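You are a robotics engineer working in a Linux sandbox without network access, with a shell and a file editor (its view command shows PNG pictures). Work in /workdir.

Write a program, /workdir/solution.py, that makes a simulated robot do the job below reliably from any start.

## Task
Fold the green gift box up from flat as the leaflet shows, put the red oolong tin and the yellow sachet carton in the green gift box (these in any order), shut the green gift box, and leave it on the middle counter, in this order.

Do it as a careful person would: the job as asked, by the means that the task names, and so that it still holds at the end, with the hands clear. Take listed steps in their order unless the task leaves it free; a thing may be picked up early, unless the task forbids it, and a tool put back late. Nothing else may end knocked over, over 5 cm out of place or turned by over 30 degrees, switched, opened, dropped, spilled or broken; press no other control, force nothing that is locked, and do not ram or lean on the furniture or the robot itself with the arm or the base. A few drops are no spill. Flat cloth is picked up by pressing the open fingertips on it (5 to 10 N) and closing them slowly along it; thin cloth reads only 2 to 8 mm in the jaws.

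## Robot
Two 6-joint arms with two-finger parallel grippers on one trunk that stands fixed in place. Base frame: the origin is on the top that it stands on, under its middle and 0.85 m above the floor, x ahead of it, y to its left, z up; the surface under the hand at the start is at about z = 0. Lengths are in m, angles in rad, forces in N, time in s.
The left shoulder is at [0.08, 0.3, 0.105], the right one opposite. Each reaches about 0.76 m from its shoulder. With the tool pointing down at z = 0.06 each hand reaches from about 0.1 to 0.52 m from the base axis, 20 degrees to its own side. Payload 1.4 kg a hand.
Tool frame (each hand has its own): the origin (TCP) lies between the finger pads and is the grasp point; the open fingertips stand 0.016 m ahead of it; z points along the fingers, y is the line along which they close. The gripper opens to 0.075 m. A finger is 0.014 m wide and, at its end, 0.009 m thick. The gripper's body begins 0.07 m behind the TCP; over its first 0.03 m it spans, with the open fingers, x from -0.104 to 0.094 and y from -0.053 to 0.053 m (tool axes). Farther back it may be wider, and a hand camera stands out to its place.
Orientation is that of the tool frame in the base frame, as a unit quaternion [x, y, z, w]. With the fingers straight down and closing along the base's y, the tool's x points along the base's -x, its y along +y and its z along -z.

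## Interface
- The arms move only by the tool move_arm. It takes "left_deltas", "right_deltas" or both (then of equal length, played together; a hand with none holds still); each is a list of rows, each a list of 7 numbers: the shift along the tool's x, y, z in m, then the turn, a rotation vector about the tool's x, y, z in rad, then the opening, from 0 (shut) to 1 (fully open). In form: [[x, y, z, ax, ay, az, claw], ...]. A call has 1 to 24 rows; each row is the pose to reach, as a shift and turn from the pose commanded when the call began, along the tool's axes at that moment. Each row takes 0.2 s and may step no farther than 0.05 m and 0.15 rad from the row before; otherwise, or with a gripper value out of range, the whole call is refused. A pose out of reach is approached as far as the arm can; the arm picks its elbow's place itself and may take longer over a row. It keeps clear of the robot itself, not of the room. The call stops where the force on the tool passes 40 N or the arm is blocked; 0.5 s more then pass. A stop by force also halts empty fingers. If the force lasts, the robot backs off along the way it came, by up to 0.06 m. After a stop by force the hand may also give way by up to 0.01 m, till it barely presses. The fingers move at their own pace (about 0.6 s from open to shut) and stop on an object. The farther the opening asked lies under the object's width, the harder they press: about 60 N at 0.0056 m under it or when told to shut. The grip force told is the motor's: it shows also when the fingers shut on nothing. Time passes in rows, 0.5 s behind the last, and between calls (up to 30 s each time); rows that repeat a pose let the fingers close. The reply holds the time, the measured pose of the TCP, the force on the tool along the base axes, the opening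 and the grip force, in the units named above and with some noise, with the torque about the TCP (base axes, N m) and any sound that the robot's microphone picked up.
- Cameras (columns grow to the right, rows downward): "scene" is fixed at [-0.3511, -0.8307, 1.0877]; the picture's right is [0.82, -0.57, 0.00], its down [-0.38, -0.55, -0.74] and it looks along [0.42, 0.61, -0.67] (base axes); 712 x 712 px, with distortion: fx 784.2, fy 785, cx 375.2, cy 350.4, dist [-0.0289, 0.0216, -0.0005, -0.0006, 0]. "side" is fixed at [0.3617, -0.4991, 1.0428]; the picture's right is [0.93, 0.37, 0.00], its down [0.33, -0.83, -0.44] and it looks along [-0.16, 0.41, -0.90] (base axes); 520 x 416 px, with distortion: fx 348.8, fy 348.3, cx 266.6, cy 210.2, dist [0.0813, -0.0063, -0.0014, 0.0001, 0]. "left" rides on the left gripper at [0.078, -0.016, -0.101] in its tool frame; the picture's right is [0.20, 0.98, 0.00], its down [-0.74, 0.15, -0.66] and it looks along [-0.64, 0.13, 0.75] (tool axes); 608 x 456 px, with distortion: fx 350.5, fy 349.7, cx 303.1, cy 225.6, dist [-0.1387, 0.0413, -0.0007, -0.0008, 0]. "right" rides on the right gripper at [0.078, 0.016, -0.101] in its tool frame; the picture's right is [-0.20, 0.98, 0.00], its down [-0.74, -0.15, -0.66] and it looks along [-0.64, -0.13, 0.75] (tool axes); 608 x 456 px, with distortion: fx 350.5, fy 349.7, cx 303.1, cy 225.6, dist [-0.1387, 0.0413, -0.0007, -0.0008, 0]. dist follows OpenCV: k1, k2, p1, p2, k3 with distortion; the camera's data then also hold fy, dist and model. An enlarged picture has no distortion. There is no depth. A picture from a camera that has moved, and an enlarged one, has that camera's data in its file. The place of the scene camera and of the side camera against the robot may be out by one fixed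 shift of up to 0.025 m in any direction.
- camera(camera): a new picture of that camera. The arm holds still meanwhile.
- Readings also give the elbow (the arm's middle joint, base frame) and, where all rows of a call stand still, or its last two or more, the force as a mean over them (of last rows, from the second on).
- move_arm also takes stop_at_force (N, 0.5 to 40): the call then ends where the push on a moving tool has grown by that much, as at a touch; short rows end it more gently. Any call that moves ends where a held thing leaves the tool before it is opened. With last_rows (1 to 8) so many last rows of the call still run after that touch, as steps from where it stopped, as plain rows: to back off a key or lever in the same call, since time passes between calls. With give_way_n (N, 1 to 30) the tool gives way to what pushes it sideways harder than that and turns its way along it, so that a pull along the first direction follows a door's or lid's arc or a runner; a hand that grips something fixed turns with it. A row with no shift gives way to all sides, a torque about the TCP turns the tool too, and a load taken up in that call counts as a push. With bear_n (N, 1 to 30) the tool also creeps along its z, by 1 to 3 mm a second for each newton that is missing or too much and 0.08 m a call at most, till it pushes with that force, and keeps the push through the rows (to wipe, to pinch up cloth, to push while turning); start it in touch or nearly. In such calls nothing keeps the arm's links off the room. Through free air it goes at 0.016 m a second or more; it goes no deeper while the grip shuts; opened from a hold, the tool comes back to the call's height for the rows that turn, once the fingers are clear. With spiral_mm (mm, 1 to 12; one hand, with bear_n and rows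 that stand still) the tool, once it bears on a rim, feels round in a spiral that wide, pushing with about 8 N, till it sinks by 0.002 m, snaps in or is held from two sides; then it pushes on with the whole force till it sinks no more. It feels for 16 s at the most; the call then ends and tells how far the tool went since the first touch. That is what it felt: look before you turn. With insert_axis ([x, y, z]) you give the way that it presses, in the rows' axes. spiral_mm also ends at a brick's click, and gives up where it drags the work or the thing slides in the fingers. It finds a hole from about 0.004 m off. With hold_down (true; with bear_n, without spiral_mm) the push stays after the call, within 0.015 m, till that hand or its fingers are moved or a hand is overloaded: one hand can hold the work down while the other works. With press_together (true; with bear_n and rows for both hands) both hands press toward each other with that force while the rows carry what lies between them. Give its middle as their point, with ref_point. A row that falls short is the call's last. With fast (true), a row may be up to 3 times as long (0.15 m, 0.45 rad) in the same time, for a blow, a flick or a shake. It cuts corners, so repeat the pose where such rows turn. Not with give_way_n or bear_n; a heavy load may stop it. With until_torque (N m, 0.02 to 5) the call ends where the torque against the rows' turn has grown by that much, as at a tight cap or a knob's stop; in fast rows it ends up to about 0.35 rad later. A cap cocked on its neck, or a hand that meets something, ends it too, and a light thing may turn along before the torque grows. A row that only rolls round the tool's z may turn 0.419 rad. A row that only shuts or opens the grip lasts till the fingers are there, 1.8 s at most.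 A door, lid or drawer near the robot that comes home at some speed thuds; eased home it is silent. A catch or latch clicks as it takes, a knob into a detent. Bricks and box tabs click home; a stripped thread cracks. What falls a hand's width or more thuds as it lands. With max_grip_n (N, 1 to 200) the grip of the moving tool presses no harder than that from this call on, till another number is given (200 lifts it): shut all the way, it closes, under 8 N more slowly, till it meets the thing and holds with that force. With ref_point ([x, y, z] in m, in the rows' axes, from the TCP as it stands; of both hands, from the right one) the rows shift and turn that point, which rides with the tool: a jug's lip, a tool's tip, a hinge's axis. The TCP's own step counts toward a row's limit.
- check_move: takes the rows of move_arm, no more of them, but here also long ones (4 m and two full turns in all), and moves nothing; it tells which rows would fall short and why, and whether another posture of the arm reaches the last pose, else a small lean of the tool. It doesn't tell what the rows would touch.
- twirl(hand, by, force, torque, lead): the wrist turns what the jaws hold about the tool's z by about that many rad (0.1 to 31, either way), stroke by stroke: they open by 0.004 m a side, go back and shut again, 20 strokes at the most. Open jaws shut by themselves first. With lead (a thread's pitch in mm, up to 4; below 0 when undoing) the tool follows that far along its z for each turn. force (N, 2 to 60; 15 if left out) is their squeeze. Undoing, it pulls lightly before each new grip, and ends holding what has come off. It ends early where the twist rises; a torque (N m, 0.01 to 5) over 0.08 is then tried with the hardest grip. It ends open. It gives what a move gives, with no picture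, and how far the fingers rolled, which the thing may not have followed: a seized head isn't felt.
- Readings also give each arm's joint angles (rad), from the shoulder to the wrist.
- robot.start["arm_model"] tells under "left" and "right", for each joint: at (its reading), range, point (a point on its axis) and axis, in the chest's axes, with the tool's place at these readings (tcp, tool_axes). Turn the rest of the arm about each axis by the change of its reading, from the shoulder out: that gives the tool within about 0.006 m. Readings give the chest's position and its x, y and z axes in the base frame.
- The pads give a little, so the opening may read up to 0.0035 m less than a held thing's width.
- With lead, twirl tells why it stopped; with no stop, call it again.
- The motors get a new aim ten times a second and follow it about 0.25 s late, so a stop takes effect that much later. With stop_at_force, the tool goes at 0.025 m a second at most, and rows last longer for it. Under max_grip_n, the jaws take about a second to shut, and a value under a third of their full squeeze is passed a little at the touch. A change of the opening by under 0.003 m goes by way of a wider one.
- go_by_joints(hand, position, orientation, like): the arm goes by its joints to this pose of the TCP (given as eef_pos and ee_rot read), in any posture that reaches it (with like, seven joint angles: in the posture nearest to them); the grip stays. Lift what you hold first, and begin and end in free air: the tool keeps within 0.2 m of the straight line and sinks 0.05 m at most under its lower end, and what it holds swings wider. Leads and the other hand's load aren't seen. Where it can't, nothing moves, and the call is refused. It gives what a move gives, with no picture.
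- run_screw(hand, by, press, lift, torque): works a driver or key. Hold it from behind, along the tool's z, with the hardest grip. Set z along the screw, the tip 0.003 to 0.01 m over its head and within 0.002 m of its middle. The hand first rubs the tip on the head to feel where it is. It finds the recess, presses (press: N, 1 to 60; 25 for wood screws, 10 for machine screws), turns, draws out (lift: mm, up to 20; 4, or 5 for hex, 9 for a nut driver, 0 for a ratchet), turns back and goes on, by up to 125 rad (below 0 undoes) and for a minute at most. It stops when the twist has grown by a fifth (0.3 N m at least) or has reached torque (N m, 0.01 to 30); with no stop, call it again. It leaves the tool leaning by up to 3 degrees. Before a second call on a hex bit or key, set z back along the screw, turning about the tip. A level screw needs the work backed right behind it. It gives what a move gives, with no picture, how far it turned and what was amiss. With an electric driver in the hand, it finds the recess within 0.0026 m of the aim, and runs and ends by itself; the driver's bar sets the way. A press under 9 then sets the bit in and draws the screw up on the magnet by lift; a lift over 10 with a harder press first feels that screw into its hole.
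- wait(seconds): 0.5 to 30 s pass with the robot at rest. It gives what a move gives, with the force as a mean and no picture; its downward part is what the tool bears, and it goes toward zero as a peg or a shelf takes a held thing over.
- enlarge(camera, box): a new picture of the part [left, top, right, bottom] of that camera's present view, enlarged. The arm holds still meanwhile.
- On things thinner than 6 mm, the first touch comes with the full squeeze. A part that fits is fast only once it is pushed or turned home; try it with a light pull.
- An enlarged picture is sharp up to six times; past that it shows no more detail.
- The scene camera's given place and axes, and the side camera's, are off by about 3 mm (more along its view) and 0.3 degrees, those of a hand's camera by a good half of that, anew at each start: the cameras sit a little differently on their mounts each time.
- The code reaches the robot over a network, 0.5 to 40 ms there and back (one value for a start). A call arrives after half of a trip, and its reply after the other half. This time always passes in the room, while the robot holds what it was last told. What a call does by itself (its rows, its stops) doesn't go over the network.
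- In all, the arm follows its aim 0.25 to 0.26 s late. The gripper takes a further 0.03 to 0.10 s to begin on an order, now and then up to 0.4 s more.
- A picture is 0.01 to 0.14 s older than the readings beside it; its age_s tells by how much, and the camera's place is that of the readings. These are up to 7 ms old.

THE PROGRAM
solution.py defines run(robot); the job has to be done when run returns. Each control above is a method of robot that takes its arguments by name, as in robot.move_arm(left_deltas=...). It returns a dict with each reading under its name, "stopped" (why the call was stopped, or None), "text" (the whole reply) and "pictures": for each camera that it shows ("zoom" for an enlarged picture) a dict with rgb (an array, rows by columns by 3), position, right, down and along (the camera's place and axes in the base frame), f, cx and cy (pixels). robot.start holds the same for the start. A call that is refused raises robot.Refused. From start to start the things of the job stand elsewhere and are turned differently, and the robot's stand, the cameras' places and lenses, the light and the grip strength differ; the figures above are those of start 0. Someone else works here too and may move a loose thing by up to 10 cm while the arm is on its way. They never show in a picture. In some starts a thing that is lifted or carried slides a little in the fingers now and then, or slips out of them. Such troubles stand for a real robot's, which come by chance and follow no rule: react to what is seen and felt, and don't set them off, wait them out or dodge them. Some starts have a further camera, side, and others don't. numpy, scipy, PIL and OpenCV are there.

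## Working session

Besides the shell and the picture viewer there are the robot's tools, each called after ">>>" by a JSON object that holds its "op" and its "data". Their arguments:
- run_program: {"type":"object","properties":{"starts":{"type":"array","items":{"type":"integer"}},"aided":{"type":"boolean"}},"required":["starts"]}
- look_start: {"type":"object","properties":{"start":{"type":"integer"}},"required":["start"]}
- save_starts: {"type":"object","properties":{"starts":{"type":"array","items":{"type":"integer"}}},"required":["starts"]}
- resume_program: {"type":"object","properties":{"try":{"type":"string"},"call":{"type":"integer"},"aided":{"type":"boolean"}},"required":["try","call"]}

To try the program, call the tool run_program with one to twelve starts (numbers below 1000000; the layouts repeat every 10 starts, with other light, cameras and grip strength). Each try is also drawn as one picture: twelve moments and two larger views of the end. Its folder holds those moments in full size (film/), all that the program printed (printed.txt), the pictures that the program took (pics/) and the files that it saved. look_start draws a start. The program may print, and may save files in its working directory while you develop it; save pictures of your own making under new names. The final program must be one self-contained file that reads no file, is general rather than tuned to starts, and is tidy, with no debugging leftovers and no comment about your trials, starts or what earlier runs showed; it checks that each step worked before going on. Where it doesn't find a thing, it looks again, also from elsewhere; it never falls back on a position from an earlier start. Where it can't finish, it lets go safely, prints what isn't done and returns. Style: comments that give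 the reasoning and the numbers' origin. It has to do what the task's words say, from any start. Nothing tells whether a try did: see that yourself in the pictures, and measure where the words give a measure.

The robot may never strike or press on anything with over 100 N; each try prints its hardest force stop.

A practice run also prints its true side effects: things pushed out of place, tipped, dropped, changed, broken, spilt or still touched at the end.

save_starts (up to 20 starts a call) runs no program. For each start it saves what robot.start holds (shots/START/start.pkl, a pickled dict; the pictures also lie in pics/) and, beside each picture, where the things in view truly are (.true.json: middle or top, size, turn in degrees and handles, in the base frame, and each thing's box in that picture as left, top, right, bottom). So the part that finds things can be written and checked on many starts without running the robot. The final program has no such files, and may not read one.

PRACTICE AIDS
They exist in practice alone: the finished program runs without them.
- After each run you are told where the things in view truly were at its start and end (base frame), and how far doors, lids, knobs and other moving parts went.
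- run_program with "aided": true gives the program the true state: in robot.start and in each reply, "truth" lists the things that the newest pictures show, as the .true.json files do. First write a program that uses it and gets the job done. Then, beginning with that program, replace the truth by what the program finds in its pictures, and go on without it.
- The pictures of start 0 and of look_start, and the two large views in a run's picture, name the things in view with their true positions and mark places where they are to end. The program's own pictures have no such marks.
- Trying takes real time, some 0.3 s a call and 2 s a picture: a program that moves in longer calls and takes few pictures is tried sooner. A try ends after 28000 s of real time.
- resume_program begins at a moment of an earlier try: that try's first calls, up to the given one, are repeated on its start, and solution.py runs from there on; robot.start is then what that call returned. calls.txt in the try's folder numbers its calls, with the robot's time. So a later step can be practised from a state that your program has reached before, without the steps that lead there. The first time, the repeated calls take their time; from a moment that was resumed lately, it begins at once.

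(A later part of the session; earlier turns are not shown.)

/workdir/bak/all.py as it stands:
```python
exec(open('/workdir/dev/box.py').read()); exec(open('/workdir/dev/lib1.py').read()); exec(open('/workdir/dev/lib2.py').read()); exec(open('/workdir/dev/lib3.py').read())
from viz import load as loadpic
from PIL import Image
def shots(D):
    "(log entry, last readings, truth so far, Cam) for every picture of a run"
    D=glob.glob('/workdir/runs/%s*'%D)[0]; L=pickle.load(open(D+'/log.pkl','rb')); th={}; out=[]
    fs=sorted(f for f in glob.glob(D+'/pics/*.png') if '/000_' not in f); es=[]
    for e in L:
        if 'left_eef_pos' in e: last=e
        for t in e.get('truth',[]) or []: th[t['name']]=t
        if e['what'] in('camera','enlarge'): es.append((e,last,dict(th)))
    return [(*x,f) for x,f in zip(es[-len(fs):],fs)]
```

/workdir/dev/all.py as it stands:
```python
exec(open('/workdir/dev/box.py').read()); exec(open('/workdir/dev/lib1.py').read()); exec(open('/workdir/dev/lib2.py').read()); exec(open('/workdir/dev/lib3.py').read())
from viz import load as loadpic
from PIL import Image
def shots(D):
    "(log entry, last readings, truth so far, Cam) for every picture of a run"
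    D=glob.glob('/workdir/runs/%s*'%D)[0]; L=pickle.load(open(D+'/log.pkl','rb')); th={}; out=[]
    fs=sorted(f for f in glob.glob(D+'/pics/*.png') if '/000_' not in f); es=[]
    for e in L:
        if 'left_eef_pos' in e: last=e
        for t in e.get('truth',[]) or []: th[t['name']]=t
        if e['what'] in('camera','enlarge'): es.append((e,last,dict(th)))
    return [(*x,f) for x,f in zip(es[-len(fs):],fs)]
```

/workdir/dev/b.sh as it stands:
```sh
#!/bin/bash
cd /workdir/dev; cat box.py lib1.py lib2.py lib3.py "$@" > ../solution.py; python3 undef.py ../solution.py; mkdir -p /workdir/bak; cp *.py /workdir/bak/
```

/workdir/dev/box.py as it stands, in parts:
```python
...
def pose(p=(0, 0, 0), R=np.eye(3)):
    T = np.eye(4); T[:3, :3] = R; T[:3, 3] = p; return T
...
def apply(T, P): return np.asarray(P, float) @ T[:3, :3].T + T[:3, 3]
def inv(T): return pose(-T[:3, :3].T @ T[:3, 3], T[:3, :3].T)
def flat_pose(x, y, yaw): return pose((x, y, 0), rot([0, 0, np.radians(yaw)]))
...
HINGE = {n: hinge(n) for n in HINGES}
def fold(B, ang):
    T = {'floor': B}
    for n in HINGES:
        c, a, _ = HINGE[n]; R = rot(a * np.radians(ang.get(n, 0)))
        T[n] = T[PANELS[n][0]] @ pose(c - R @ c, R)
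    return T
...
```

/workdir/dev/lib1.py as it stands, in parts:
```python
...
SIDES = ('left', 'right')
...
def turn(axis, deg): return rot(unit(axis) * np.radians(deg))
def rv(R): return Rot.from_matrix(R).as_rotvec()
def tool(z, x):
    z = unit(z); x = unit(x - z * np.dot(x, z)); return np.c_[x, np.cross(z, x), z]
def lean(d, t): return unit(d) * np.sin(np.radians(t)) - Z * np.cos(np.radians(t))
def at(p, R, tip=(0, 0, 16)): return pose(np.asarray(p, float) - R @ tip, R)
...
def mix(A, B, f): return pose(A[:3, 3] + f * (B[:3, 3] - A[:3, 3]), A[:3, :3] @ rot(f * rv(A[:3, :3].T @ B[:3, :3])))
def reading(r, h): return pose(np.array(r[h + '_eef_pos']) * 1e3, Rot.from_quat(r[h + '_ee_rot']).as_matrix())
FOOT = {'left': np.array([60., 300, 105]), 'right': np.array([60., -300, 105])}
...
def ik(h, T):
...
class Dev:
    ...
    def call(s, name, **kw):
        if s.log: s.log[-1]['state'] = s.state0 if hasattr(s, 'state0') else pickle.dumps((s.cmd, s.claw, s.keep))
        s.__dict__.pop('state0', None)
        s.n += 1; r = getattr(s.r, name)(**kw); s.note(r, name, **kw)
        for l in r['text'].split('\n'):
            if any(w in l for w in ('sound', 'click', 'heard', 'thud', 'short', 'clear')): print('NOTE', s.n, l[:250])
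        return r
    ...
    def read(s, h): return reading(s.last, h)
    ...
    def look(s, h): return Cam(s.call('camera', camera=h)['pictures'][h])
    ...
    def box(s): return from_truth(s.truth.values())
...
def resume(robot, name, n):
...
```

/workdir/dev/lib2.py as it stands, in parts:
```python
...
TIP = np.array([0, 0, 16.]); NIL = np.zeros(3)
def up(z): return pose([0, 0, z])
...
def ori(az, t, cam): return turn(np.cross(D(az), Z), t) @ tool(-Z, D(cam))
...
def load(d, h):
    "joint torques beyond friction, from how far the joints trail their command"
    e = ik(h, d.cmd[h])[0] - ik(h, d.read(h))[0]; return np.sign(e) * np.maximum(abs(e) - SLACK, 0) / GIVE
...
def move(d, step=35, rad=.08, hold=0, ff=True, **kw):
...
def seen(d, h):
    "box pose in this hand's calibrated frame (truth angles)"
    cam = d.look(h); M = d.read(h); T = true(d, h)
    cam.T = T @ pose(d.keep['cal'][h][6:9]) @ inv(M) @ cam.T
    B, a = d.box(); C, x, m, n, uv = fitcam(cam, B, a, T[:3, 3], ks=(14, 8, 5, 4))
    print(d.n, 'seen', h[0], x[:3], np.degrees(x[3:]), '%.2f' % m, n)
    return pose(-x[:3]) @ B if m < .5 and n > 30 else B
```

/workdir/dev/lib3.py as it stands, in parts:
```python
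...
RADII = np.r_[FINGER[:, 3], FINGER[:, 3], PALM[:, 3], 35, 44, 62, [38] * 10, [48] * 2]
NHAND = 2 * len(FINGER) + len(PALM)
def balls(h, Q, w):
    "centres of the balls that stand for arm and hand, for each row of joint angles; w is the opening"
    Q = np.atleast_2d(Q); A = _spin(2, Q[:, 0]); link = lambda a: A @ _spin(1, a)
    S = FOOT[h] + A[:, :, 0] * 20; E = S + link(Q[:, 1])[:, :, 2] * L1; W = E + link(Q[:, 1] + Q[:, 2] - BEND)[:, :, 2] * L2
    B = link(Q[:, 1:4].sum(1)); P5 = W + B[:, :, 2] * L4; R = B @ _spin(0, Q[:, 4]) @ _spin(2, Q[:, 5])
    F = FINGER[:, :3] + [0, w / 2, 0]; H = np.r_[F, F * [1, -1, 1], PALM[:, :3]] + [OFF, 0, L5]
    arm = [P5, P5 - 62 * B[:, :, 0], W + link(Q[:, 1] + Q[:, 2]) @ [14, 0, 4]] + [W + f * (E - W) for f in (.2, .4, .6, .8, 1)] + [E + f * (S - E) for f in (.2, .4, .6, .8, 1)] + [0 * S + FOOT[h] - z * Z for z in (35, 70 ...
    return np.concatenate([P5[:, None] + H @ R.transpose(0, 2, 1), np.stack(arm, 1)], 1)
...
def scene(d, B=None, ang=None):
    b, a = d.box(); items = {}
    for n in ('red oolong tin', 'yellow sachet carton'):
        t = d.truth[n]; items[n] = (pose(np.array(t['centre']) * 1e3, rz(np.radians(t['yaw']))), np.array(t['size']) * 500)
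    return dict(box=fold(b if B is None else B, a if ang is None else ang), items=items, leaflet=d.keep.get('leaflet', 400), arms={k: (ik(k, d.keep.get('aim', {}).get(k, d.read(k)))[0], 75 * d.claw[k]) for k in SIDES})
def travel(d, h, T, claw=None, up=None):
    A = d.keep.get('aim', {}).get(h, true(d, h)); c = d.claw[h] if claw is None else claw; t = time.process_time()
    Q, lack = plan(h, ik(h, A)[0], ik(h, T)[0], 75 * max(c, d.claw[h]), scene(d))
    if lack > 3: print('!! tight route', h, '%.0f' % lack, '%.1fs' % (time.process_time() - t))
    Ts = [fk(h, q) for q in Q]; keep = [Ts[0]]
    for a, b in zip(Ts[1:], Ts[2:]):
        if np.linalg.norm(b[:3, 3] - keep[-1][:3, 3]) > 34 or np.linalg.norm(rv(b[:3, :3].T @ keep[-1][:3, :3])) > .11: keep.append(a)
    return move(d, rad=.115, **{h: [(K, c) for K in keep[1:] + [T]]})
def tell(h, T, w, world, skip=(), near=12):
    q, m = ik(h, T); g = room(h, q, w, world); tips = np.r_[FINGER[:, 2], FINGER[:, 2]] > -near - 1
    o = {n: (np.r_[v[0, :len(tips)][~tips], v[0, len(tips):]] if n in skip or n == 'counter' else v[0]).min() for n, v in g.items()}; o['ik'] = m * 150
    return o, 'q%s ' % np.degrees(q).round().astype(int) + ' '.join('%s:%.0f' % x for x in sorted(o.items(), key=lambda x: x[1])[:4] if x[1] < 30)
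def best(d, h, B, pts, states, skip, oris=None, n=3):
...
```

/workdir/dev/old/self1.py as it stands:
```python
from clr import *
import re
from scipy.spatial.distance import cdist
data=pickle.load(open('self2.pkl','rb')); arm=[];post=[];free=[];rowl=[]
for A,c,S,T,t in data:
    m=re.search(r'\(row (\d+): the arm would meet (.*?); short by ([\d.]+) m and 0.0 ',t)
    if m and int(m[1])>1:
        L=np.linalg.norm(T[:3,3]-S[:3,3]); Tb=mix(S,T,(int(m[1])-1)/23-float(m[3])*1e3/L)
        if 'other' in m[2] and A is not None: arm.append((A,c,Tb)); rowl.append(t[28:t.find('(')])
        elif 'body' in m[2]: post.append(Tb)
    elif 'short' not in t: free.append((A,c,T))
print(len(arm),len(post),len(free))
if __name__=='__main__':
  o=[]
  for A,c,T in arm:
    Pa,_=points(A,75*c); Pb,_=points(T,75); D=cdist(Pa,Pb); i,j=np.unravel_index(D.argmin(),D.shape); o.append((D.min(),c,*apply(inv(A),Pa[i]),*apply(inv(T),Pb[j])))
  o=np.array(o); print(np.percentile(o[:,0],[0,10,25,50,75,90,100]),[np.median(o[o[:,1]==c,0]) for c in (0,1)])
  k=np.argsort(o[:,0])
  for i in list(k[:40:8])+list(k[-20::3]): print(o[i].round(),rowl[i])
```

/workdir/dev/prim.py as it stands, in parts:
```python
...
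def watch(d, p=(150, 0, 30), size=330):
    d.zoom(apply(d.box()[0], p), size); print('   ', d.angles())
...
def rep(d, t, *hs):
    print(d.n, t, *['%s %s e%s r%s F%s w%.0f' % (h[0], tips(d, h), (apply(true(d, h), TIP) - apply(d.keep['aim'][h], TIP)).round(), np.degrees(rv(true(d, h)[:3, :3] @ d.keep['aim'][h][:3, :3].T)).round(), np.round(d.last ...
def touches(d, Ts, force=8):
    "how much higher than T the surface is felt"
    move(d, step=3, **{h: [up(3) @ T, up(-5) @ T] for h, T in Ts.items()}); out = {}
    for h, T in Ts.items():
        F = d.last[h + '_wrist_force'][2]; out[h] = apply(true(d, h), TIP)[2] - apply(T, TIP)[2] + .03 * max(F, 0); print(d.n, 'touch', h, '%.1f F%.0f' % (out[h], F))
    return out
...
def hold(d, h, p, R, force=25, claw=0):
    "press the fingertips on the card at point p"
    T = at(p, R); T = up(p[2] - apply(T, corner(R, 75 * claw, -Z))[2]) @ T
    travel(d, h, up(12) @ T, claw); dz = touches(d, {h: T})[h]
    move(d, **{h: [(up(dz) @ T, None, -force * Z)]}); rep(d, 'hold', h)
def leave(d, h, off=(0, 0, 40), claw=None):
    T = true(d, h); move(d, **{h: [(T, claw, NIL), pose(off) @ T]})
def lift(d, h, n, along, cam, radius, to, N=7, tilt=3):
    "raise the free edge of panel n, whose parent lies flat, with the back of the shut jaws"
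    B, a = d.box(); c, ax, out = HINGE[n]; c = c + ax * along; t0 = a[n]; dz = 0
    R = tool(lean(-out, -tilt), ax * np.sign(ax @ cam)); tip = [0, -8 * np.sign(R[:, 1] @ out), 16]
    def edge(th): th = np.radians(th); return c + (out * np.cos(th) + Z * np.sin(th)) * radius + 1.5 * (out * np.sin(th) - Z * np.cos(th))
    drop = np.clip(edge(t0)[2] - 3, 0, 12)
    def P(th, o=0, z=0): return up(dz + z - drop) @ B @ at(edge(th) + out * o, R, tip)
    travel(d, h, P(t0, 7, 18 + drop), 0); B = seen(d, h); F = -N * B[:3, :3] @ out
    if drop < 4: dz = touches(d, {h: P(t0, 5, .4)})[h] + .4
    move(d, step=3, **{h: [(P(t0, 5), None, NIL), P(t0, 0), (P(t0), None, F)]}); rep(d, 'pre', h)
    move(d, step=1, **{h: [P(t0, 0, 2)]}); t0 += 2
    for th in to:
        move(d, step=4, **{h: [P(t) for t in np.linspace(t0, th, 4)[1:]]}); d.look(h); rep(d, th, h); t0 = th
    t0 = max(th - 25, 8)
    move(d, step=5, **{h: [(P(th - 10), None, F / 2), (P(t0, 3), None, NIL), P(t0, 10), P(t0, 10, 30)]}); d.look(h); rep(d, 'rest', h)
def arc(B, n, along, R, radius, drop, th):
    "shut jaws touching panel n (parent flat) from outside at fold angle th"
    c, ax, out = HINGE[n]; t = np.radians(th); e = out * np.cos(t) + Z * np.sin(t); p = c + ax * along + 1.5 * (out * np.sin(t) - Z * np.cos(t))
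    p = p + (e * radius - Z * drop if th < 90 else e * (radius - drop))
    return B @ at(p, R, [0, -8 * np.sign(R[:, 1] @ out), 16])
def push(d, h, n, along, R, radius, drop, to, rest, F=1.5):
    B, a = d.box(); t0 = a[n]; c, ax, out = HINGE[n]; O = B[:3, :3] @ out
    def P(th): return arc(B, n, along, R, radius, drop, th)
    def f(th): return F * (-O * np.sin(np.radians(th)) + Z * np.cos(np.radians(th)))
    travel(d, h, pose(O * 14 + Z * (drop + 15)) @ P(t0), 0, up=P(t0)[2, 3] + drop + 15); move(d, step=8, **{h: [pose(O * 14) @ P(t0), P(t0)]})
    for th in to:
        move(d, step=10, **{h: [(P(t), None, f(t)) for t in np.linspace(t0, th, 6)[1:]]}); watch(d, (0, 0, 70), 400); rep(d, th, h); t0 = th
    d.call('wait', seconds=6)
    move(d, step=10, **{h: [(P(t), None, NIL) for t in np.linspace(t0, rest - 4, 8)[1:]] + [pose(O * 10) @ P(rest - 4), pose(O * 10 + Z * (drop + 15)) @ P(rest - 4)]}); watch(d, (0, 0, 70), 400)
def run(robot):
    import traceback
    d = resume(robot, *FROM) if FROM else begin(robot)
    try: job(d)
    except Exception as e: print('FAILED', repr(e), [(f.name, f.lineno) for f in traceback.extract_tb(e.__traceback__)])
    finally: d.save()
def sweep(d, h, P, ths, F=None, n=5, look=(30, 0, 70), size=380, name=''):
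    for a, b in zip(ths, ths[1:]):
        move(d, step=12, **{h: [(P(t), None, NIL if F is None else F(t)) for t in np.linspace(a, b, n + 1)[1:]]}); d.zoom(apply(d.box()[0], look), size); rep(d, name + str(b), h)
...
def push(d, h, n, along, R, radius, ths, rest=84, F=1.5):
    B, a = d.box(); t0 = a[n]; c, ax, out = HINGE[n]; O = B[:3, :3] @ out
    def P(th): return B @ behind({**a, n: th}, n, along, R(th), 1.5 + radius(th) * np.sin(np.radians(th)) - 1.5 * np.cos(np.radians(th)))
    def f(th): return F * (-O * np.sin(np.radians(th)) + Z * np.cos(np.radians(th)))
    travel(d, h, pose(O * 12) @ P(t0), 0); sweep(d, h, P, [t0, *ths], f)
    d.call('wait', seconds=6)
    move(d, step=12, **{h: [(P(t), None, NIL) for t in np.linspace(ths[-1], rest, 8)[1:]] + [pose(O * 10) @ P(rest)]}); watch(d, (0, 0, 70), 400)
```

```bash
cd /workdir/dev
cat > t.py <<'EOF'
from all import *
exec(open('prim.py').read())
d=resume(None,'037_start9',66); B,a=d.box()
for al in (35,55):
  S=[]
  for th,ln,fw in ((0,0,-3),(45,0,-3),(90,25,0),(120,30,10),(144,30,15)):
    R=turn(X,-ln)@tool(lean(X,fw),Y); T=arc(B,'front',al,R,61,0 if th==0 else 12,th); S.append(({**a,'front':th},T,0)); print(tell('left',T,0,scene(d,B,S[-1][0]),('front',))[1])
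  for v in (-60,-35,-10): print(al,v,end=' '); best(d,'right',B,[(u,v,3) for u in (0,10)],S,('floor',),n=2)
EOF
python3 t.py
```

```text
q[-79   5 125  51   3  11] post:20 front:26 counter:29
q[-76   3 119  58   3  14] front:16
q[-62 -19 135  42  12  26] front:14
q[-61 -25 142  31   5  24] front:17 fearL:30
q[-62 -23 146  24   0  24] floor:23 front:23
35 -60 (11.1, 'front', (10, -60, 3), (140, 28, 260))
(9.8, 'front', (10, -60, 3), (120, 40, 270))
35 -35 (11.1, 'front', (10, -35, 3), (140, 28, 260))
(7.4, 'front', (10, -35, 3), (120, 28, 240))
35 -10 (7.5, 'other arm', (10, -10, 3), (140, 28, 260))
(7.4, 'front', (10, -10, 3), (120, 28, 240))
q[-79   1 129  50   3  11] fearL:20 post:20 front:26 counter:29
q[-75  -1 123  58   3  15] front:16 fearL:18
q[-59 -23 137  44  13  29] fearL:13 front:14
q[-58 -29 145  34   6  27] fearL:15 front:17
q[-59 -28 148  27   2  27] fearL:15 floor:23 front:23
55 -60 (11.1, 'front', (10, -60, 3), (140, 28, 260))
(9.8, 'front', (10, -60, 3), (120, 40, 270))
55 -35 (11.1, 'front', (10, -35, 3), (140, 28, 260))
(9.5, 'front', (10, -35, 3), (120, 40, 270))
55 -10 (10.8, 'other arm', (10, -10, 3), (140, 28, 260))
(7.4, 'front', (10, -10, 3), (120, 28, 240))
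```

```bash
cd /workdir/dev; python3 - <<'EOF'
s=open('prim.py').read()
i=s.index('def lift('); j=s.index('def push(d, h, n, along, R, radius, drop')
s=s[:i]+'''END = dict(front=61.1, tuck=53.9, innerL=58.5, innerR=58.5)
def bent(n, th): return {n: th / 2, 'top' + n[-1]: th / 2} if n[:5] == 'inner' else {n: th}
def total(a, n): return a[n] + a.get('top' + n[-1], 0) if n[:5] == 'inner' else a[n]
def arc(n, along, R, drop, th):
    "shut jaws touching panel n (parent flat) from outside at fold angle th (box frame)"
    c, ax, out = HINGE[n]; T = fold(np.eye(4), bent(n, th))[n]; p = apply(T, c + ax * along + out * END[n] - 1.5 * Z)
    return at(p - drop * (Z if th < 90 else T[:3, :3] @ out), R, [0, -8 * np.sign(R[:, 1] @ out), 16])
def lift(d, h, n, along, R, ths, N=7, wait=0, rest=None):
    "raise the free edge of panel n, whose parent lies flat, with the back of the shut jaws"
    B, a = d.box(); c, ax, out = HINGE[n]; t0 = total(a, n); dz = 0; O = B[:3, :3] @ out
    z0 = apply(arc(n, along, R(t0), 0, t0), TIP)[2]; drop = np.clip(z0 - 2, 0, 13)
    def P(th, o=0, z=0): return up(dz + z) @ B @ pose(out * o) @ arc(n, along, R(th), drop, th)
    def F(th): return -O * np.interp(th, [45, 90, 150], [N, 3, 1.5]) + Z * np.interp(th, [90, 150], [0, -3])
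    travel(d, h, P(t0, 8, 18 + drop), 0); B = seen(d, h)
    if drop < 4: dz = touches(d, {h: P(t0, 5, .4)})[h] + .4
    move(d, step=3, **{h: [(P(t0, 5), None, NIL), P(t0, 0), (P(t0), None, F(0))]}); rep(d, 'pre', h)
    move(d, step=1, **{h: [P(t0, 0, 2)]}); t0 += 2
    for th in ths:
        move(d, step=4 if t0 < 45 else 8, **{h: [(P(t), None, F(t)) for t in np.linspace(t0, th, 6)[1:]]}); d.look(h); rep(d, th, h); t0 = th
    if wait: d.call('wait', seconds=wait)
    t0 = max(.55 * (th - 13), 5) if rest is None else rest
    move(d, step=8, **{h: [(P(th - 10), None, F(th) / 2)] + [(P(t, 2), None, NIL) for t in np.linspace(th - 15, t0, 5)] + [P(t0, 10), P(t0, 10, 30)]}); d.look(h); rep(d, 'rest', h)
def earpinch(n, be, r=38, v=98):
    s = 1 if n[-1] == 'L' else -1; t = 1 if n[0] == 'b' else -1; b = np.radians(be)
    return at([t * (51.4 + r), s * v, 1.5], tool(-np.array([t * np.sin(b), s * np.cos(b), 0]), np.array([-t, s, 0.])))
'''+s[s.index('def run(robot)'):]
open('prim.py','w').write(s)
EOF
cat > e19.py <<'EOF'
FROM = ('037_start9', 66)
RF = lambda th: turn(X, -np.interp(th, [45, 90, 120], [0, 25, 30])) @ tool(lean(X, np.interp(th, [45, 90, 144], [-3, 0, 15])), Y)
def job(d):
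    B = d.box()[0]
    travel(d, 'left', at(apply(B, [-125, 45, 40]), ori(0, 0, 90)), 0)
    hold(d, 'right', apply(B, [8, -35, 3]), B[:3, :3] @ ori(140, 28, 260), force=28)
    lift(d, 'left', 'front', 38, RF, (20, 45), N=8)
    lift(d, 'left', 'front', 38, RF, (45, 90, 144), N=6, wait=6); watch(d, (0, 0, 50), 380)
    leave(d, 'right', (0, 0, 10)); travel(d, 'left', at([250, 280, 120], ori(0, 0, 180)))
    h = 'right'; B, a = d.box(); G = earpinch('bearR', 45)
    def P(th, B=B): return fold(B, dict(back=th))['back'] @ G
    t0 = a['back']; travel(d, h, P(t0) @ pose([0, 0, -45]), .4); move(d, step=10, right=[P(t0)]); rep(d, 'open', h)
    move(d, hold=4, right=[(P(t0), 0)]); d.look(h); rep(d, 'shut', h)
    to = flat_pose(275, 45, 0)
    def Q(th): return P(th, mix(B, to, np.clip((th - 70) / 50, 0, 1)))
    sweep(d, h, Q, (t0, 70, 100, 125, 145), lambda t: -3 * Z); d.call('wait', seconds=6)
    to2 = flat_pose(240, 30, 0)
    move(d, step=12, right=[P(t, to) for t in np.linspace(145, 87, 7)] + [(P(87, to2), None, NIL)]); watch(d, (0, 0, 70), 400)
    A = d.keep['aim'][h]; move(d, right=[(A, .35), (A, .35), A @ pose([0, 0, -50])]); watch(d, (0, 0, 70), 400)
EOF
./b.sh prim.py e19.py;  cat > t.py <<'EOF'
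from all import *
exec(open('prim.py').read())
d=resume(None,'037_start9',66)
for x,y,th in ((220,44,37),(220,44,70),(253,45,100),(275,45,125),(275,45,145),(240,30,87)):
    B=flat_pose(x,y,0); a=dict(back=th,tuck=50,front=87,wingR=-10); W=scene(d,B,a); del W['arms']['left']; T=W['box']['back']@earpinch('bearR',45); print(x,th,tell('right',T,3 if th>40 else 30,W,skip=('bearR',),near=40)[1])
EOF
python3 t.py
```

```text
built
220 37 q[ 22  45  83  83 -60 -63] leaflet:-84 wingR:-2 yellow sachet carton:-0 ik:14
220 70 q[ 28  12 116  42 -48 -49] wingR:-9 lid:11 back:15 tuck:20
253 100 q[ 35  -7 137  14 -30 -49] wingR:-9 lid:11 back:15 tuck:20
275 125 q[ 44 -15 156 -15 -13 -54] wingR:-9 lid:11 back:15 tuck:20
275 145 q[ 55  -5 171 -52   4 -62] wingR:-9 fearR:-5 front:10 ik:10
240 87 q[ 29  -1 129  29 -40 -51] wingR:-9 lid:11 back:15 tuck:20
```

```bash
cd /workdir/dev; cat > t.py <<'EOF'
from all import *
exec(open('prim.py').read()); exec(open('e19.py').read())
d=resume(None,'037_start9',66); G=pose([253.4, 0, 1.5], np.array([[0, 0, -1.], [1, 0, 0], [0, -1, 0]]))
def W(B,a,other=None):
    w=scene(d,B,a); w['items']={}; w['leaflet']=LEAF; w['arms']={} if other is None else {other[0]:(ik(*other)[0],0)}; return w
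def low(o): m=min(o[0],key=o[0].get); return round(float(o[0][m])),m
for LEAF in (355,):
  out=[]
  for yaw in (-15,-25,-35,-45):
    for x in (160,180,200):
      for y in (-10,20,50,80):
        B=flat_pose(x,y,yaw); a=dict(back=40,tuck=50); r=[]
        w=W(B,a); o=tell('left',w['box']['tuck']@G,3,w,('tuck',),60); o[0]['tuckleaf']=LEAF+.45*100-apply(w['box']['tuck'],[212,67,0])[0]; r.append(low(o))
        H=B@at([8,-35,3],ori(140,28,260)); r.append(low(tell('right',H,0,W(B,a),('floor',),25)))
        for th in (0,90,144):
            T=B@arc('front',38,RF(th),12*(th>0),th); r.append(low(tell('left',T,0,W(B,{**a,'front':th},('right',H)),('front',),25)))
        a['front']=87; w=W(B,a); o=tell('right',w['box']['back']@earpinch('bearR',42),30,w,('bearR',),40); del o[0]['wingR']; r.append(low(o))
        out.append((sorted(x[0] for x in r),(x,y,yaw),r))
  for o in sorted(out,reverse=True)[:8]: print(LEAF,o[1:])
EOF
python3 t.py
```

```text
355 ((160, 80, -15), [(-2, 'ik'), (24, 'lid'), (3, 'post'), (27, 'front'), (12, 'other arm'), (14, 'counter')])
355 ((160, 80, -25), [(-6, 'ik'), (24, 'lid'), (12, 'own arm'), (20, 'other arm'), (12, 'other arm'), (14, 'counter')])
355 ((180, 80, -15), [(-8, 'ik'), (24, 'lid'), (16, 'own arm'), (27, 'front'), (12, 'other arm'), (-7, 'leaflet')])
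355 ((160, 80, -35), [(-10, 'ik'), (24, 'lid'), (29, 'own arm'), (5, 'other arm'), (12, 'other arm'), (14, 'counter')])
355 ((160, 80, -45), [(-12, 'ik'), (11, 'post'), (29, 'own arm'), (2, 'other arm'), (12, 'other arm'), (-5, 'ik')])
355 ((180, 80, -25), [(-13, 'ik'), (24, 'lid'), (25, 'own arm'), (20, 'other arm'), (12, 'other arm'), (14, 'counter')])
355 ((180, 80, -35), [(-16, 'ik'), (24, 'lid'), (36, 'fearL'), (8, 'other arm'), (12, 'other arm'), (14, 'counter')])
355 ((160, 50, -15), [(-14, 'ik'), (24, 'lid'), (-16, 'post'), (27, 'front'), (12, 'other arm'), (4, 'leaflet')])
```

```bash
cd /workdir/dev; python3 - <<'EOF'
s=open('e19.py').read()
s=s.replace("FROM = ('037_start9', 66)","FROM = ('037_start9', 62)").replace("""    B = d.box()[0]
    travel(d, 'left', at(apply(B, [-125, 45, 40]), ori(0, 0, 90)), 0)""","""    B = d.box()[0]; h = 'left'; move(d, right=[pose([0, -90, 20]) @ d.keep['aim']['right']])
    move(d, step=12, left=[flat_pose(192, 70, -25) @ inv(B) @ d.keep['aim'][h]]); watch(d, (100, 0, 80), 420); rep(d, 'drag', h)
    A = d.keep['aim'][h]; move(d, left=[(A, .4), (A, .4), A @ pose([0, 0, -45])]); watch(d, (100, 0, 80), 420); B = d.box()[0]
    travel(d, 'left', B @ at([-125, 45, 40], ori(0, 0, 90)), 0)""").replace("earpinch('bearR', 45)","earpinch('bearR', 42)").replace("flat_pose(275, 45, 0)","flat_pose(280, 60, -10)")
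open('e19.py','w').write(s)
EOF
./b.sh prim.py e19.py;  cat > t.py <<'EOF'
from all import *
exec(open('prim.py').read())
d=resume(None,'037_start9',62); A=flat_pose(192,70,-25)@inv(d.box()[0])@d.keep['aim']['left']; print(ik('left',A), A[:3,3]); print(tell('left',A@pose([0,0,-45]),0,scene(d))[1]); print(tell('right',pose([0,-90,20])@d.keep['aim']['right'],0,scene(d))[1])
for x,y,yaw,th in ((185,75,-25,37),(185,75,-25,70),(240,66,-16,100),(280,60,-10,125),(280,60,-10,145),(280,60,-25,145),(280,60,10,145),(240,30,0,87)):
    B=flat_pose(x,y,yaw); a=dict(back=th,tuck=50,front=87,wingR=-10); W=scene(d,B,a); del W['arms']['left']; T=W['box']['back']@earpinch('bearR',42); print(x,th,tell('right',T,3 if th>40 else 30,W,skip=('bearR',),near=40)[1])
EOF
python3 t.py
```

```text
built
(array([-0.9,  0.3,  1.5,  1.1, -0. ,  1.1]), np.float64(0.42102898758101626)) [328.3   8.4 148.9]
q[-54  14  75  73  -2  62] 
q[  1 -18 126  72 -15 -34] 
185 37 q[ 25   5 147   0 -63   2] wingR:2 counter:11 back:22 lid:24
185 70 q[ 44 -21 152   5 -29   0] wingR:-10 back:15 lid:16 tuck:27
240 100 q[ 49 -18 149   1 -12 -24] wingR:-10 back:15 lid:16 tuck:27
280 125 q[ 53 -14 158 -20   0 -43] wingR:-10 back:15 lid:16 outerR:22
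280 145 q[ 66  -1 169 -54  20 -54] wingR:-10 fearR:-2 counter:9 outerR:11
280 145 q[ 80   2 160 -39  47 -37] wingR:-10 fearR:-2 counter:9 outerR:11
280 145 q[ 43   2 166 -54 -19 -71] wingR:-10 yellow sachet carton:-6 fearR:-2 counter:9
240 87 q[ 28  -2 131  26 -42 -51] wingR:-10 back:15 lid:16 tuck:27
```

>>> {"op": "resume_program", "data": {"try": "037_start9", "call": 62, "aided": true}}

```text
start 9: the program ran to its end; ended at 121 s after 13 calls; force stops 0; side effects: gift box is still touched; picture: runs/041_start9/film.png
truly, at the start (base frame, m): green gift box middle [0.133, 0.069, 0.002], turned -102.0 degrees; red oolong tin middle [0.289, 0.321, 0.009], turned 114.0 degrees; green gift box inside top [0.137, 0.068, 0.003], turned -102.0 degrees; yellow sachet carton middle [0.372, -0.156, 0.009], turned 23.0 degrees; middle counter top [0.23, 0.02, 0.0], turned -90.0 degrees; gift box leaflet middle [0.504, 0.117, 0.133], turned -90.0 degrees; green gift box left lid wing middle [0.311, 0.128, 0.002], turned to 0.0 degrees (shut 90.0, open 0.0); green gift box left back ear middle [0.233, 0.153, 0.002], turned to 0.0 degrees (shut 90.0, open 0.0); green gift box left inner wall middle [0.17, 0.246, 0.002], turned to -0.0 degrees (shut 90.0, open 0.0); green gift box left wall top middle [0.163, 0.213, 0.002], turned to -0.0 degrees (shut 90.0, open 0.0); green gift box left outer wall middle [0.156, 0.18, 0.002], turned to -0.0 degrees (shut 90.0, open 0.0); green gift box right lid wing middle [0.273, -0.057, 0.002], turned to 0.0 degrees (shut 90.0, open 0.0); green gift box tuck flap middle [0.367, 0.02, 0.002], turned to -0.0 degrees (shut 90.0, open 0.0); green gift box lid middle [0.292, 0.035, 0.002], turned to -0.0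 degrees (shut 90.0, open 0.0); green gift box back wall middle [0.213, 0.052, 0.002], turned to -0.0 degrees (shut 90.0, open 0.0); green gift box right back ear middle [0.191, -0.048, 0.002], turned to 0.0 degrees (shut 90.0, open 0.0)
truly, at the end (base frame, m): green gift box middle [0.183, 0.082, 0.002], turned -114.0 degrees; red oolong tin middle [0.289, 0.321, 0.009], turned 114.0 degrees; green gift box inside top [0.187, 0.08, 0.003], turned -114.0 degrees; yellow sachet carton middle [0.372, -0.156, 0.009], turned 23.0 degrees; middle counter top [0.23, 0.02, 0.0], turned -90.0 degrees; green gift box front wall middle [0.108, 0.115, 0.002], turned to 0.0 degrees (shut 90.0, open 0.0); green gift box back wall middle [0.253, 0.051, 0.02], turned to 37.2 degrees (shut 90.0, open 0.0); green gift box left front ear middle [0.151, 0.208, 0.002], turned to 1.2 degrees (shut 90.0, open 0.0); green gift box right outer wall middle [0.137, -0.023, 0.002], turned to 0.0 degrees (shut 90.0, open 0.0); green gift box right back ear middle [0.21, -0.042, 0.019], turned to 0.8 degrees (shut 90.0, open 0.0); green gift box right wall top middle [0.124, -0.054, 0.002], turned to 1.1 degrees (shut 90.0, open 0.0); green gift box right front ear middle [0.068, 0.02, 0.002], turned to 1.3 degrees (shut 90.0, open 0.0); green gift box lid middle [0.311, 0.026, 0.069], turned to 0.9 degrees (shut 90.0, open 0.0); green gift box left outer wall middle [0.229, 0.186, 0.002], turned to 0.4 degrees (shut 90.0, open 0.0); green gift box right inner wall middle [0.11, -0.084, 0.003], turned to 0.9 degrees (shut 90.0, open 0.0); green gift box right lid wing middle [0.275, -0.061, 0.066], turned to -9.9 degrees (shut 90.0, open 0.0)
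truly, parts that move: green gift box left lid wing turns from 90 (shut) to 0 (open) degrees: 0 at the start, 0 to 0.3 on the way, 0.3 at the end; green gift box left back ear turns from 90 (shut) to 0 (open) degrees: 0 at the start, -1.5 to 0 on the way, -1.5 at the end; green gift box left inner wall turns from 90 (shut) to 0 (open) degrees: -0 at the start, -0 to -0 on the way, 0 at the end; green gift box left wall top turns from 90 (shut) to 0 (open) degrees: -0 at the start, -0 to 0.2 on the way, 0.2 at the end; green gift box left outer wall turns from 90 (shut) to 0 (open) degrees: -0 at the start, -0 to 0.9 on the way, 0.4 at the end; green gift box right lid wing turns from 90 (shut) to 0 (open) degrees: 0 at the start, -9.9 to 0 on the way, -9.9 at the end; green gift box tuck flap turns from 90 (shut) to 0 (open) degrees: -0 at the start, -0 to 62 on the way, 50 at the end; green gift box lid turns from 90 (shut) to 0 (open) degrees: -0 at the start, -0 to 3.4 on the way, 0.9 at the end
    [183.  82.   7.] -23 t3 | back=41.2 bearL=-1.5 bearR=0.8 innerR=0.9 lid=2.6 outerL=0.6 outerR=0.9 topR=1.1 tuck=62.0 wingR=-9.9
65 drag l [163.2  -9.3 133.1] e[-2.  5. -1.] r[-0.  1.  1.] F[-4.  5. -2.] w2 [183.  82.   7.] -23 t3 | back=41.2 bearL=-1.5 bearR=0.8 innerR=0.9 lid=2.6 outerL=0.6 outerR=0.9 topR=1.1 tuck=62.0 wingR=-9.9
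    [183.  82.   2.] -24 t0 | back=37.2 bearL=-1.5 bearR=0.8 innerR=0.9 lid=0.9 outerL=0.6 outerR=-1.4 topR=1.1 tuck=50.0 wingR=-9.9
70 touch right -3.1 F8
71 hold r [  6.2 -36.3   2.5] e[-2. -0. -2.] r[0. 0. 0.] F[ 0.  1. 23.] w0 [183.  82.   2.] -24 t0 | back=37.2 bearL=-1.5 bearR=0.8 fearL=1.2 fearR=1.3 innerR=0.9 lid=0.9 topR=1.1 tuck=50.0 wingR=-9.9
73 seen l [ 4.8  2.8 15.9] [ 0.8  7.9 -1.1] 0.55 77
74 touch left -1.6 F23
NOTE 75 left hand out of reach, approached as far as the arm can: row 1 (row 1: the arm would meet the robot's body; short by 0.008 m and 0.017 rad)
FAILED Short() [('run', 460), ('job', 495), ('lift', 447), ('move', 291), ('go', 223)]
```

```bash
cd /workdir/dev; cat > t.py <<'EOF'
from all import *
for f in sorted(glob.glob('/workdir/runs/*/log.pkl')):
    for e in pickle.load(open(f,'rb')):
        if "robot's body" in e.get('text','') and e['what']=='move_arm':
            h='left' if 'left hand out' in e['text'] else 'right'; T=reading(e,h); q=ik(h,T)[0]; P=balls(h,q,e[h+'_gripper_width']*1e3)[0]
            post=np.hypot(P[:,0],P[:,1])-RADII; i=post.argmin(); own=np.hypot(*(P[:NHAND,:2]-FOOT[h][:2]).T)-RADII[:NHAND]; j=own.argmin()
            print(f[14:24],e['n'],h,T[:3,3],np.degrees(q).round(),'post %.0f'%post[i],P[i],'own %.0f'%own[j],P[j])
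D=pickle.load(open('self2.pkl','rb')); print(type(D),len(D)); print(D[0] if isinstance(D,list) else list(D)[:5])
EOF
python3 t.py; ls old
```

```text
025_start5 4 left [151.6 238.8  16.8] [-28. -29. 150.  55.  -3. -27.] post 217 [ 62.5 238.8 123.9] own 31 [ 62.5 238.8 123.9]
025_start5 9 right [105.  107.3  41.8] [ 84.  17. 106.  29.   5.  14.] post 34 [ 63.1  -9.8 104.5] own 260 [ 63.1  -9.8 104.5]
025_start9 4 left [150.5 232.1  19.6] [-36. -36. 152.  55.  -8. -34.] post 207 [ 48.8 231.6 114.8] own 39 [ 48.8 231.6 114.8]
026_start5 4 left [163.  240.5  16.9] [-25. -26. 149.  54.  -2. -24.] post 222 [ 75.2 240.8 125. ] own 31 [ 75.2 240.8 125. ]
036_start9 62 right [ 146.9 -192.8   76.6] [ 36. -27. 136.  65. -12.   2.] post 210 [ 133.2 -180.7  161.2] own 14 [  85.7 -263.9  179.6]
041_start9 75 left [ 81.4 146.7  19.1] [-88. -15. 142.  51.   1.  26.] post 41 [ 67.5  51.  189.4] own 65 [115.9 223.8 129.8]
<class 'list'> 360
(array([[  0.9,  -0.5,  -0. , 250.4],
       [ -0.5,  -0.9,  -0.1, -45.4],
       [  0. ,   0.1,  -1. ,  71.5],
       [  0. ,   0. ,   0. ,   1. ]]), 0, array([[ -0.8,  -0.6,  -0.2, 194.5],
       [ -0.5,   0.8,  -0.2, 259.1],
       [  0.3,  -0. ,  -1. , 104.1],
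       [  0. ,   0. ,   0. ,   1. ]]), array([[ -0.8,  -0.6,  -0.2, 194.5],
       [ -0.5,   0.8,  -0.2, -16.9],
       [  0.3,  -0. ,  -1. , 104.1],
       [  0. ,   0. ,   0. ,   1. ]]), 'left hand would fall short: row 15, 16, 17, 18, 19, 20, 21, 22, 23, 24 (row 15: the arm would meet the other arm; short by 0.007 m and 0.0 rad; no clear posture reaches the last pose from here)')
cal2.py
cal3.py
e1.py
e10.py
e11.py
e2.py
e3.py
e4.py
e5.py
e6.py
e7.py
e8.py
e9.py
lag.py
self.pkl
self1.py
self2.pkl
self2.py
self3.py
self4.py
```

```bash
cd /workdir/dev; cat old/self2.py; sed -n 1,30p old/self4.py
```

```text
from self1 import *
from scipy.optimize import least_squares
A=np.array([a[0] for a in arm]); Tb=np.array([a[2] for a in arm])
def link(h,Ts):
    o=[]
    for T in Ts:
        _,S,E,W,P5,_,_=fk(h,ik(h,T)[0],True); o.append([P5,W,(2*W+E)/3,(W+2*E)/3,(P5+W)/2])
    return np.array(o)
LA,LB=link('right',A),link('left',Tb); f=np.linspace(0,1,7)[:,None]
def sph(x,Ts,L,sg):
    c=x[2:].reshape(-1,7); P=np.concatenate([a[:3]*[1,sg,1]+f*(a[3:6]-a[:3])*[1,sg,1] for a in c]); r=np.repeat(c[:,6],7)
    return np.concatenate([np.einsum('nij,kj->nki',Ts[:,:3,:3],P)+Ts[:,None,:3,3],L],1),np.r_[r,x[0],x[0],x[1],x[1],x[0]]
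def gap(x,k=None):
    a,r=sph(x,A,LA,-1); b,_=sph(x,Tb,LB,1); D=(np.linalg.norm(a[:,:,None]-b[:,None],axis=3)-r[:,None]-r).reshape(len(a),-1)
    return D.min(1) if k is None else D.min(1)-k*np.log(np.exp(-(D-D.min(1)[:,None])/k).sum(1))
best=[]
for name,x0 in {'a':[-44,0,-160,-44,0,-70,50, -30,0,-60,0,0,0,25],'b':[-44,0,-160,-44,0,-70,50, -30,0,-60,0,0,0,25, 78,-16,-101,60,-10,-110,25],'c':[-44,0,-160,-44,0,-70,40, 0,0,-60,0,0,0,25, 78,-16,-101,0,0,-100,25,-44,-50,-70,-44,50,-70,30],'d':[0,0,-160,0,0,-30,50, 78,-16,-101,60,-10,-110,25,-44,0,-160,-44,0,-70,50]}.items():
    x=x0=np.r_[45,45,x0].astype(float)
    for k in (6,2,.5): x=least_squares(lambda x:np.r_[gap(x,k),(x-x0)/30],x,loss='soft_l1',f_scale=2,max_nfev=40).x
    g=gap(x); print(name,np.percentile(g,[2,10,25,50,75,90,98]),x[:2]); print(x[2:].reshape(-1,7).round())
from self1 import *
from scipy.optimize import least_squares
A=np.array([a[0] for a in arm]); Tb=np.array([a[2] for a in arm]); cl=np.array([a[1] for a in arm])
Rel=np.array([inv(a)@b for a,b in zip(A,Tb)])
def segd(p,u,q,v):
    w=p-q; a=(u*u).sum(-1)+1e-9; b=(u*v).sum(-1); c=(v*v).sum(-1)+1e-9; d=(u*w).sum(-1); e=(v*w).sum(-1)
    s=np.clip((b*e-c*d)/(a*c-b*b+1e-6),0,1); t=np.clip((b*s+e)/c,0,1); s=np.clip((b*t-d)/a,0,1)
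    return np.linalg.norm(w+s[...,None]*u-t[...,None]*v,axis=-1)
def links(h,Ts):
    o=[]
    for T in Ts:
        _,S,E,W,P5,_,_=fk(h,ik(h,T)[0],True); o.append([[P5,W],[W,E]])
    return np.array(o)
LA,LB=links('right',A),links('left',Tb)
def caps(x,Ts,L):
    c=x[2:].reshape(-1,7); P=np.einsum('nij,kmj->nkmi',Ts[:,:3,:3],c[:,:6].reshape(-1,2,3))+Ts[:,None,None,:3,3]
    return np.concatenate([P,L],1),np.r_[c[:,6],x[:2]]
def gap(x,k=None):
    a,r=caps(x,A,LA); b,_=caps(x,Tb,LB); D=(segd(a[:,:,None,0],(a[:,:,1]-a[:,:,0])[:,:,None],b[:,None,:,0],(b[:,:,1]-b[:,:,0])[:,None])-r[:,None]-r).reshape(len(a),-1)
    return D.min(1) if k is None else D.min(1)-k*np.log(np.exp(-(D-D.min(1)[:,None])/k).sum(1))
rng=np.random.default_rng(0); out=[]
for it in range(60):
    K=2+it%2; x=x0=np.r_[35,35,np.c_[rng.normal([-20,0,-80]*2,[70,70,50]*2,(K,6)),np.full(K,30)].ravel()]
    for k in (8,3,.5): x=least_squares(lambda x:np.r_[gap(x,k),(x-x0)/60],x,loss='soft_l1',f_scale=3,max_nfev=25).x
    g=gap(x); out.append((np.mean(abs(g)),x,g))
for m,x,g in sorted(out,key=lambda o:o[0])[:6]: print(round(m,1),np.percentile(g,[2,10,25,50,75,90,98]),x[:2],x[2:].reshape(-1,7).round().astype(int).tolist())
```

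```bash
cd /workdir/dev; cat > e20.py <<'EOF'
FROM = None
def job(d):
    import re
    rng = np.random.default_rng(1); out = []
    while len(out) < 420:
        h = SIDES[len(out) % 2]; s = 1 if h == 'left' else -1; post = len(out) % 4 < 2
        a = rng.uniform(-10, 80) * s if post else rng.uniform(-95, 25) * s; c = NIL if post else FOOT[h] * [1, 1, 0]; z = rng.choice([0, 0, 30, 60, 100, 140])
        R = ori(rng.uniform(0, 360), rng.choice([0, 0, 15, 30, 45]), rng.uniform(0, 360)); r0 = 210 if post else 260
        Ts = [at(c + D(a) * (r0 - 8 * i) + z * Z, R) for i in range(23)]
        if min(ik(h, T)[1] for T in Ts[:12]) < .03: continue
        I = inv(d.cmd[h]); rows = [[*map(float, (I @ T)[:3, 3] / 1e3), *map(float, rv((I @ T)[:3, :3])), 0.] for T in Ts]
        try: t = d.r.check_move(**{h + '_deltas': rows})['text']
        except Exception as e: t = 'refused ' + str(e)
        out.append((h, post, Ts, t))
    pickle.dump(out, open('body.pkl', 'wb'))
EOF
./b.sh prim.py e20.py
```

```text
built
```

>>> {"op": "run_program", "data": {"starts": [9], "aided": true}}

```text
start 9: the program ran to its end; ended at 10 s after 420 calls; force stops 0; side effects: none; picture: runs/042_start9/film.png
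truly, at the start (base frame, m): green gift box middle [0.133, 0.069, 0.002], turned -102.0 degrees; red oolong tin middle [0.289, 0.321, 0.009], turned 114.0 degrees; green gift box inside top [0.137, 0.068, 0.003], turned -102.0 degrees; yellow sachet carton middle [0.372, -0.156, 0.009], turned 23.0 degrees; middle counter top [0.23, 0.02, 0.0], turned -90.0 degrees; gift box leaflet middle [0.504, 0.117, 0.133], turned -90.0 degrees; green gift box left lid wing middle [0.311, 0.128, 0.002], turned to 0.0 degrees (shut 90.0, open 0.0); green gift box left back ear middle [0.233, 0.153, 0.002], turned to 0.0 degrees (shut 90.0, open 0.0); green gift box left inner wall middle [0.17, 0.246, 0.002], turned to -0.0 degrees (shut 90.0, open 0.0); green gift box left wall top middle [0.163, 0.213, 0.002], turned to -0.0 degrees (shut 90.0, open 0.0); green gift box left outer wall middle [0.156, 0.18, 0.002], turned to -0.0 degrees (shut 90.0, open 0.0); green gift box right lid wing middle [0.273, -0.057, 0.002], turned to 0.0 degrees (shut 90.0, open 0.0); green gift box tuck flap middle [0.367, 0.02, 0.002], turned to -0.0 degrees (shut 90.0, open 0.0); green gift box lid middle [0.292, 0.035, 0.002], turned to -0.0 degrees (shut 90.0, open 0.0); green gift box back wall middle [0.213, 0.052, 0.002], turned to -0.0 degrees (shut 90.0, open 0.0); green gift box right back ear middle [0.191, -0.048, 0.002], turned to 0.0 degrees (shut 90.0, open 0.0)
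truly, at the end (base frame, m): green gift box middle [0.133, 0.069, 0.002], turned -102.0 degrees; red oolong tin middle [0.289, 0.321, 0.009], turned 114.0 degrees; green gift box inside top [0.137, 0.068, 0.003], turned -102.0 degrees; yellow sachet carton middle [0.372, -0.156, 0.009], turned 23.0 degrees; middle counter top [0.23, 0.02, 0.0], turned -90.0 degrees; gift box leaflet middle [0.504, 0.117, 0.133], turned -90.0 degrees; green gift box left lid wing middle [0.311, 0.128, 0.002], turned to 0.0 degrees (shut 90.0, open 0.0); green gift box left back ear middle [0.233, 0.153, 0.002], turned to 0.0 degrees (shut 90.0, open 0.0); green gift box left inner wall middle [0.17, 0.246, 0.002], turned to -0.0 degrees (shut 90.0, open 0.0); green gift box left wall top middle [0.163, 0.213, 0.002], turned to -0.0 degrees (shut 90.0, open 0.0); green gift box left outer wall middle [0.156, 0.18, 0.002], turned to -0.0 degrees (shut 90.0, open 0.0); green gift box right lid wing middle [0.273, -0.057, 0.002], turned to 0.0 degrees (shut 90.0, open 0.0); green gift box tuck flap middle [0.367, 0.02, 0.002], turned to -0.0 degrees (shut 90.0, open 0.0); green gift box lid middle [0.292, 0.035, 0.002], turned to -0.0 degrees (shut 90.0, open 0.0); green gift box back wall middle [0.213, 0.052, 0.002], turned to -0.0 degrees (shut 90.0, open 0.0); green gift box right back ear middle [0.191, -0.048, 0.002], turned to 0.0 degrees (shut 90.0, open 0.0)
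truly, parts that move: green gift box left lid wing turns from 90 (shut) to 0 (open) degrees: 0 at the start, 0 to 0 on the way, 0 at the end; green gift box left back ear turns from 90 (shut) to 0 (open) degrees: 0 at the start, 0 to 0 on the way, 0 at the end; green gift box left inner wall turns from 90 (shut) to 0 (open) degrees: -0 at the start, -0 to -0 on the way, -0 at the end; green gift box left wall top turns from 90 (shut) to 0 (open) degrees: -0 at the start, -0 to -0 on the way, -0 at the end; green gift box left outer wall turns from 90 (shut) to 0 (open) degrees: -0 at the start, -0 to -0 on the way, -0 at the end; green gift box right lid wing turns from 90 (shut) to 0 (open) degrees: 0 at the start, 0 to 0 on the way, 0 at the end; green gift box tuck flap turns from 90 (shut) to 0 (open) degrees: -0 at the start, -0 to -0 on the way, -0 at the end; green gift box lid turns from 90 (shut) to 0 (open) degrees: -0 at the start, -0 to -0 on the way, -0 at the end
```

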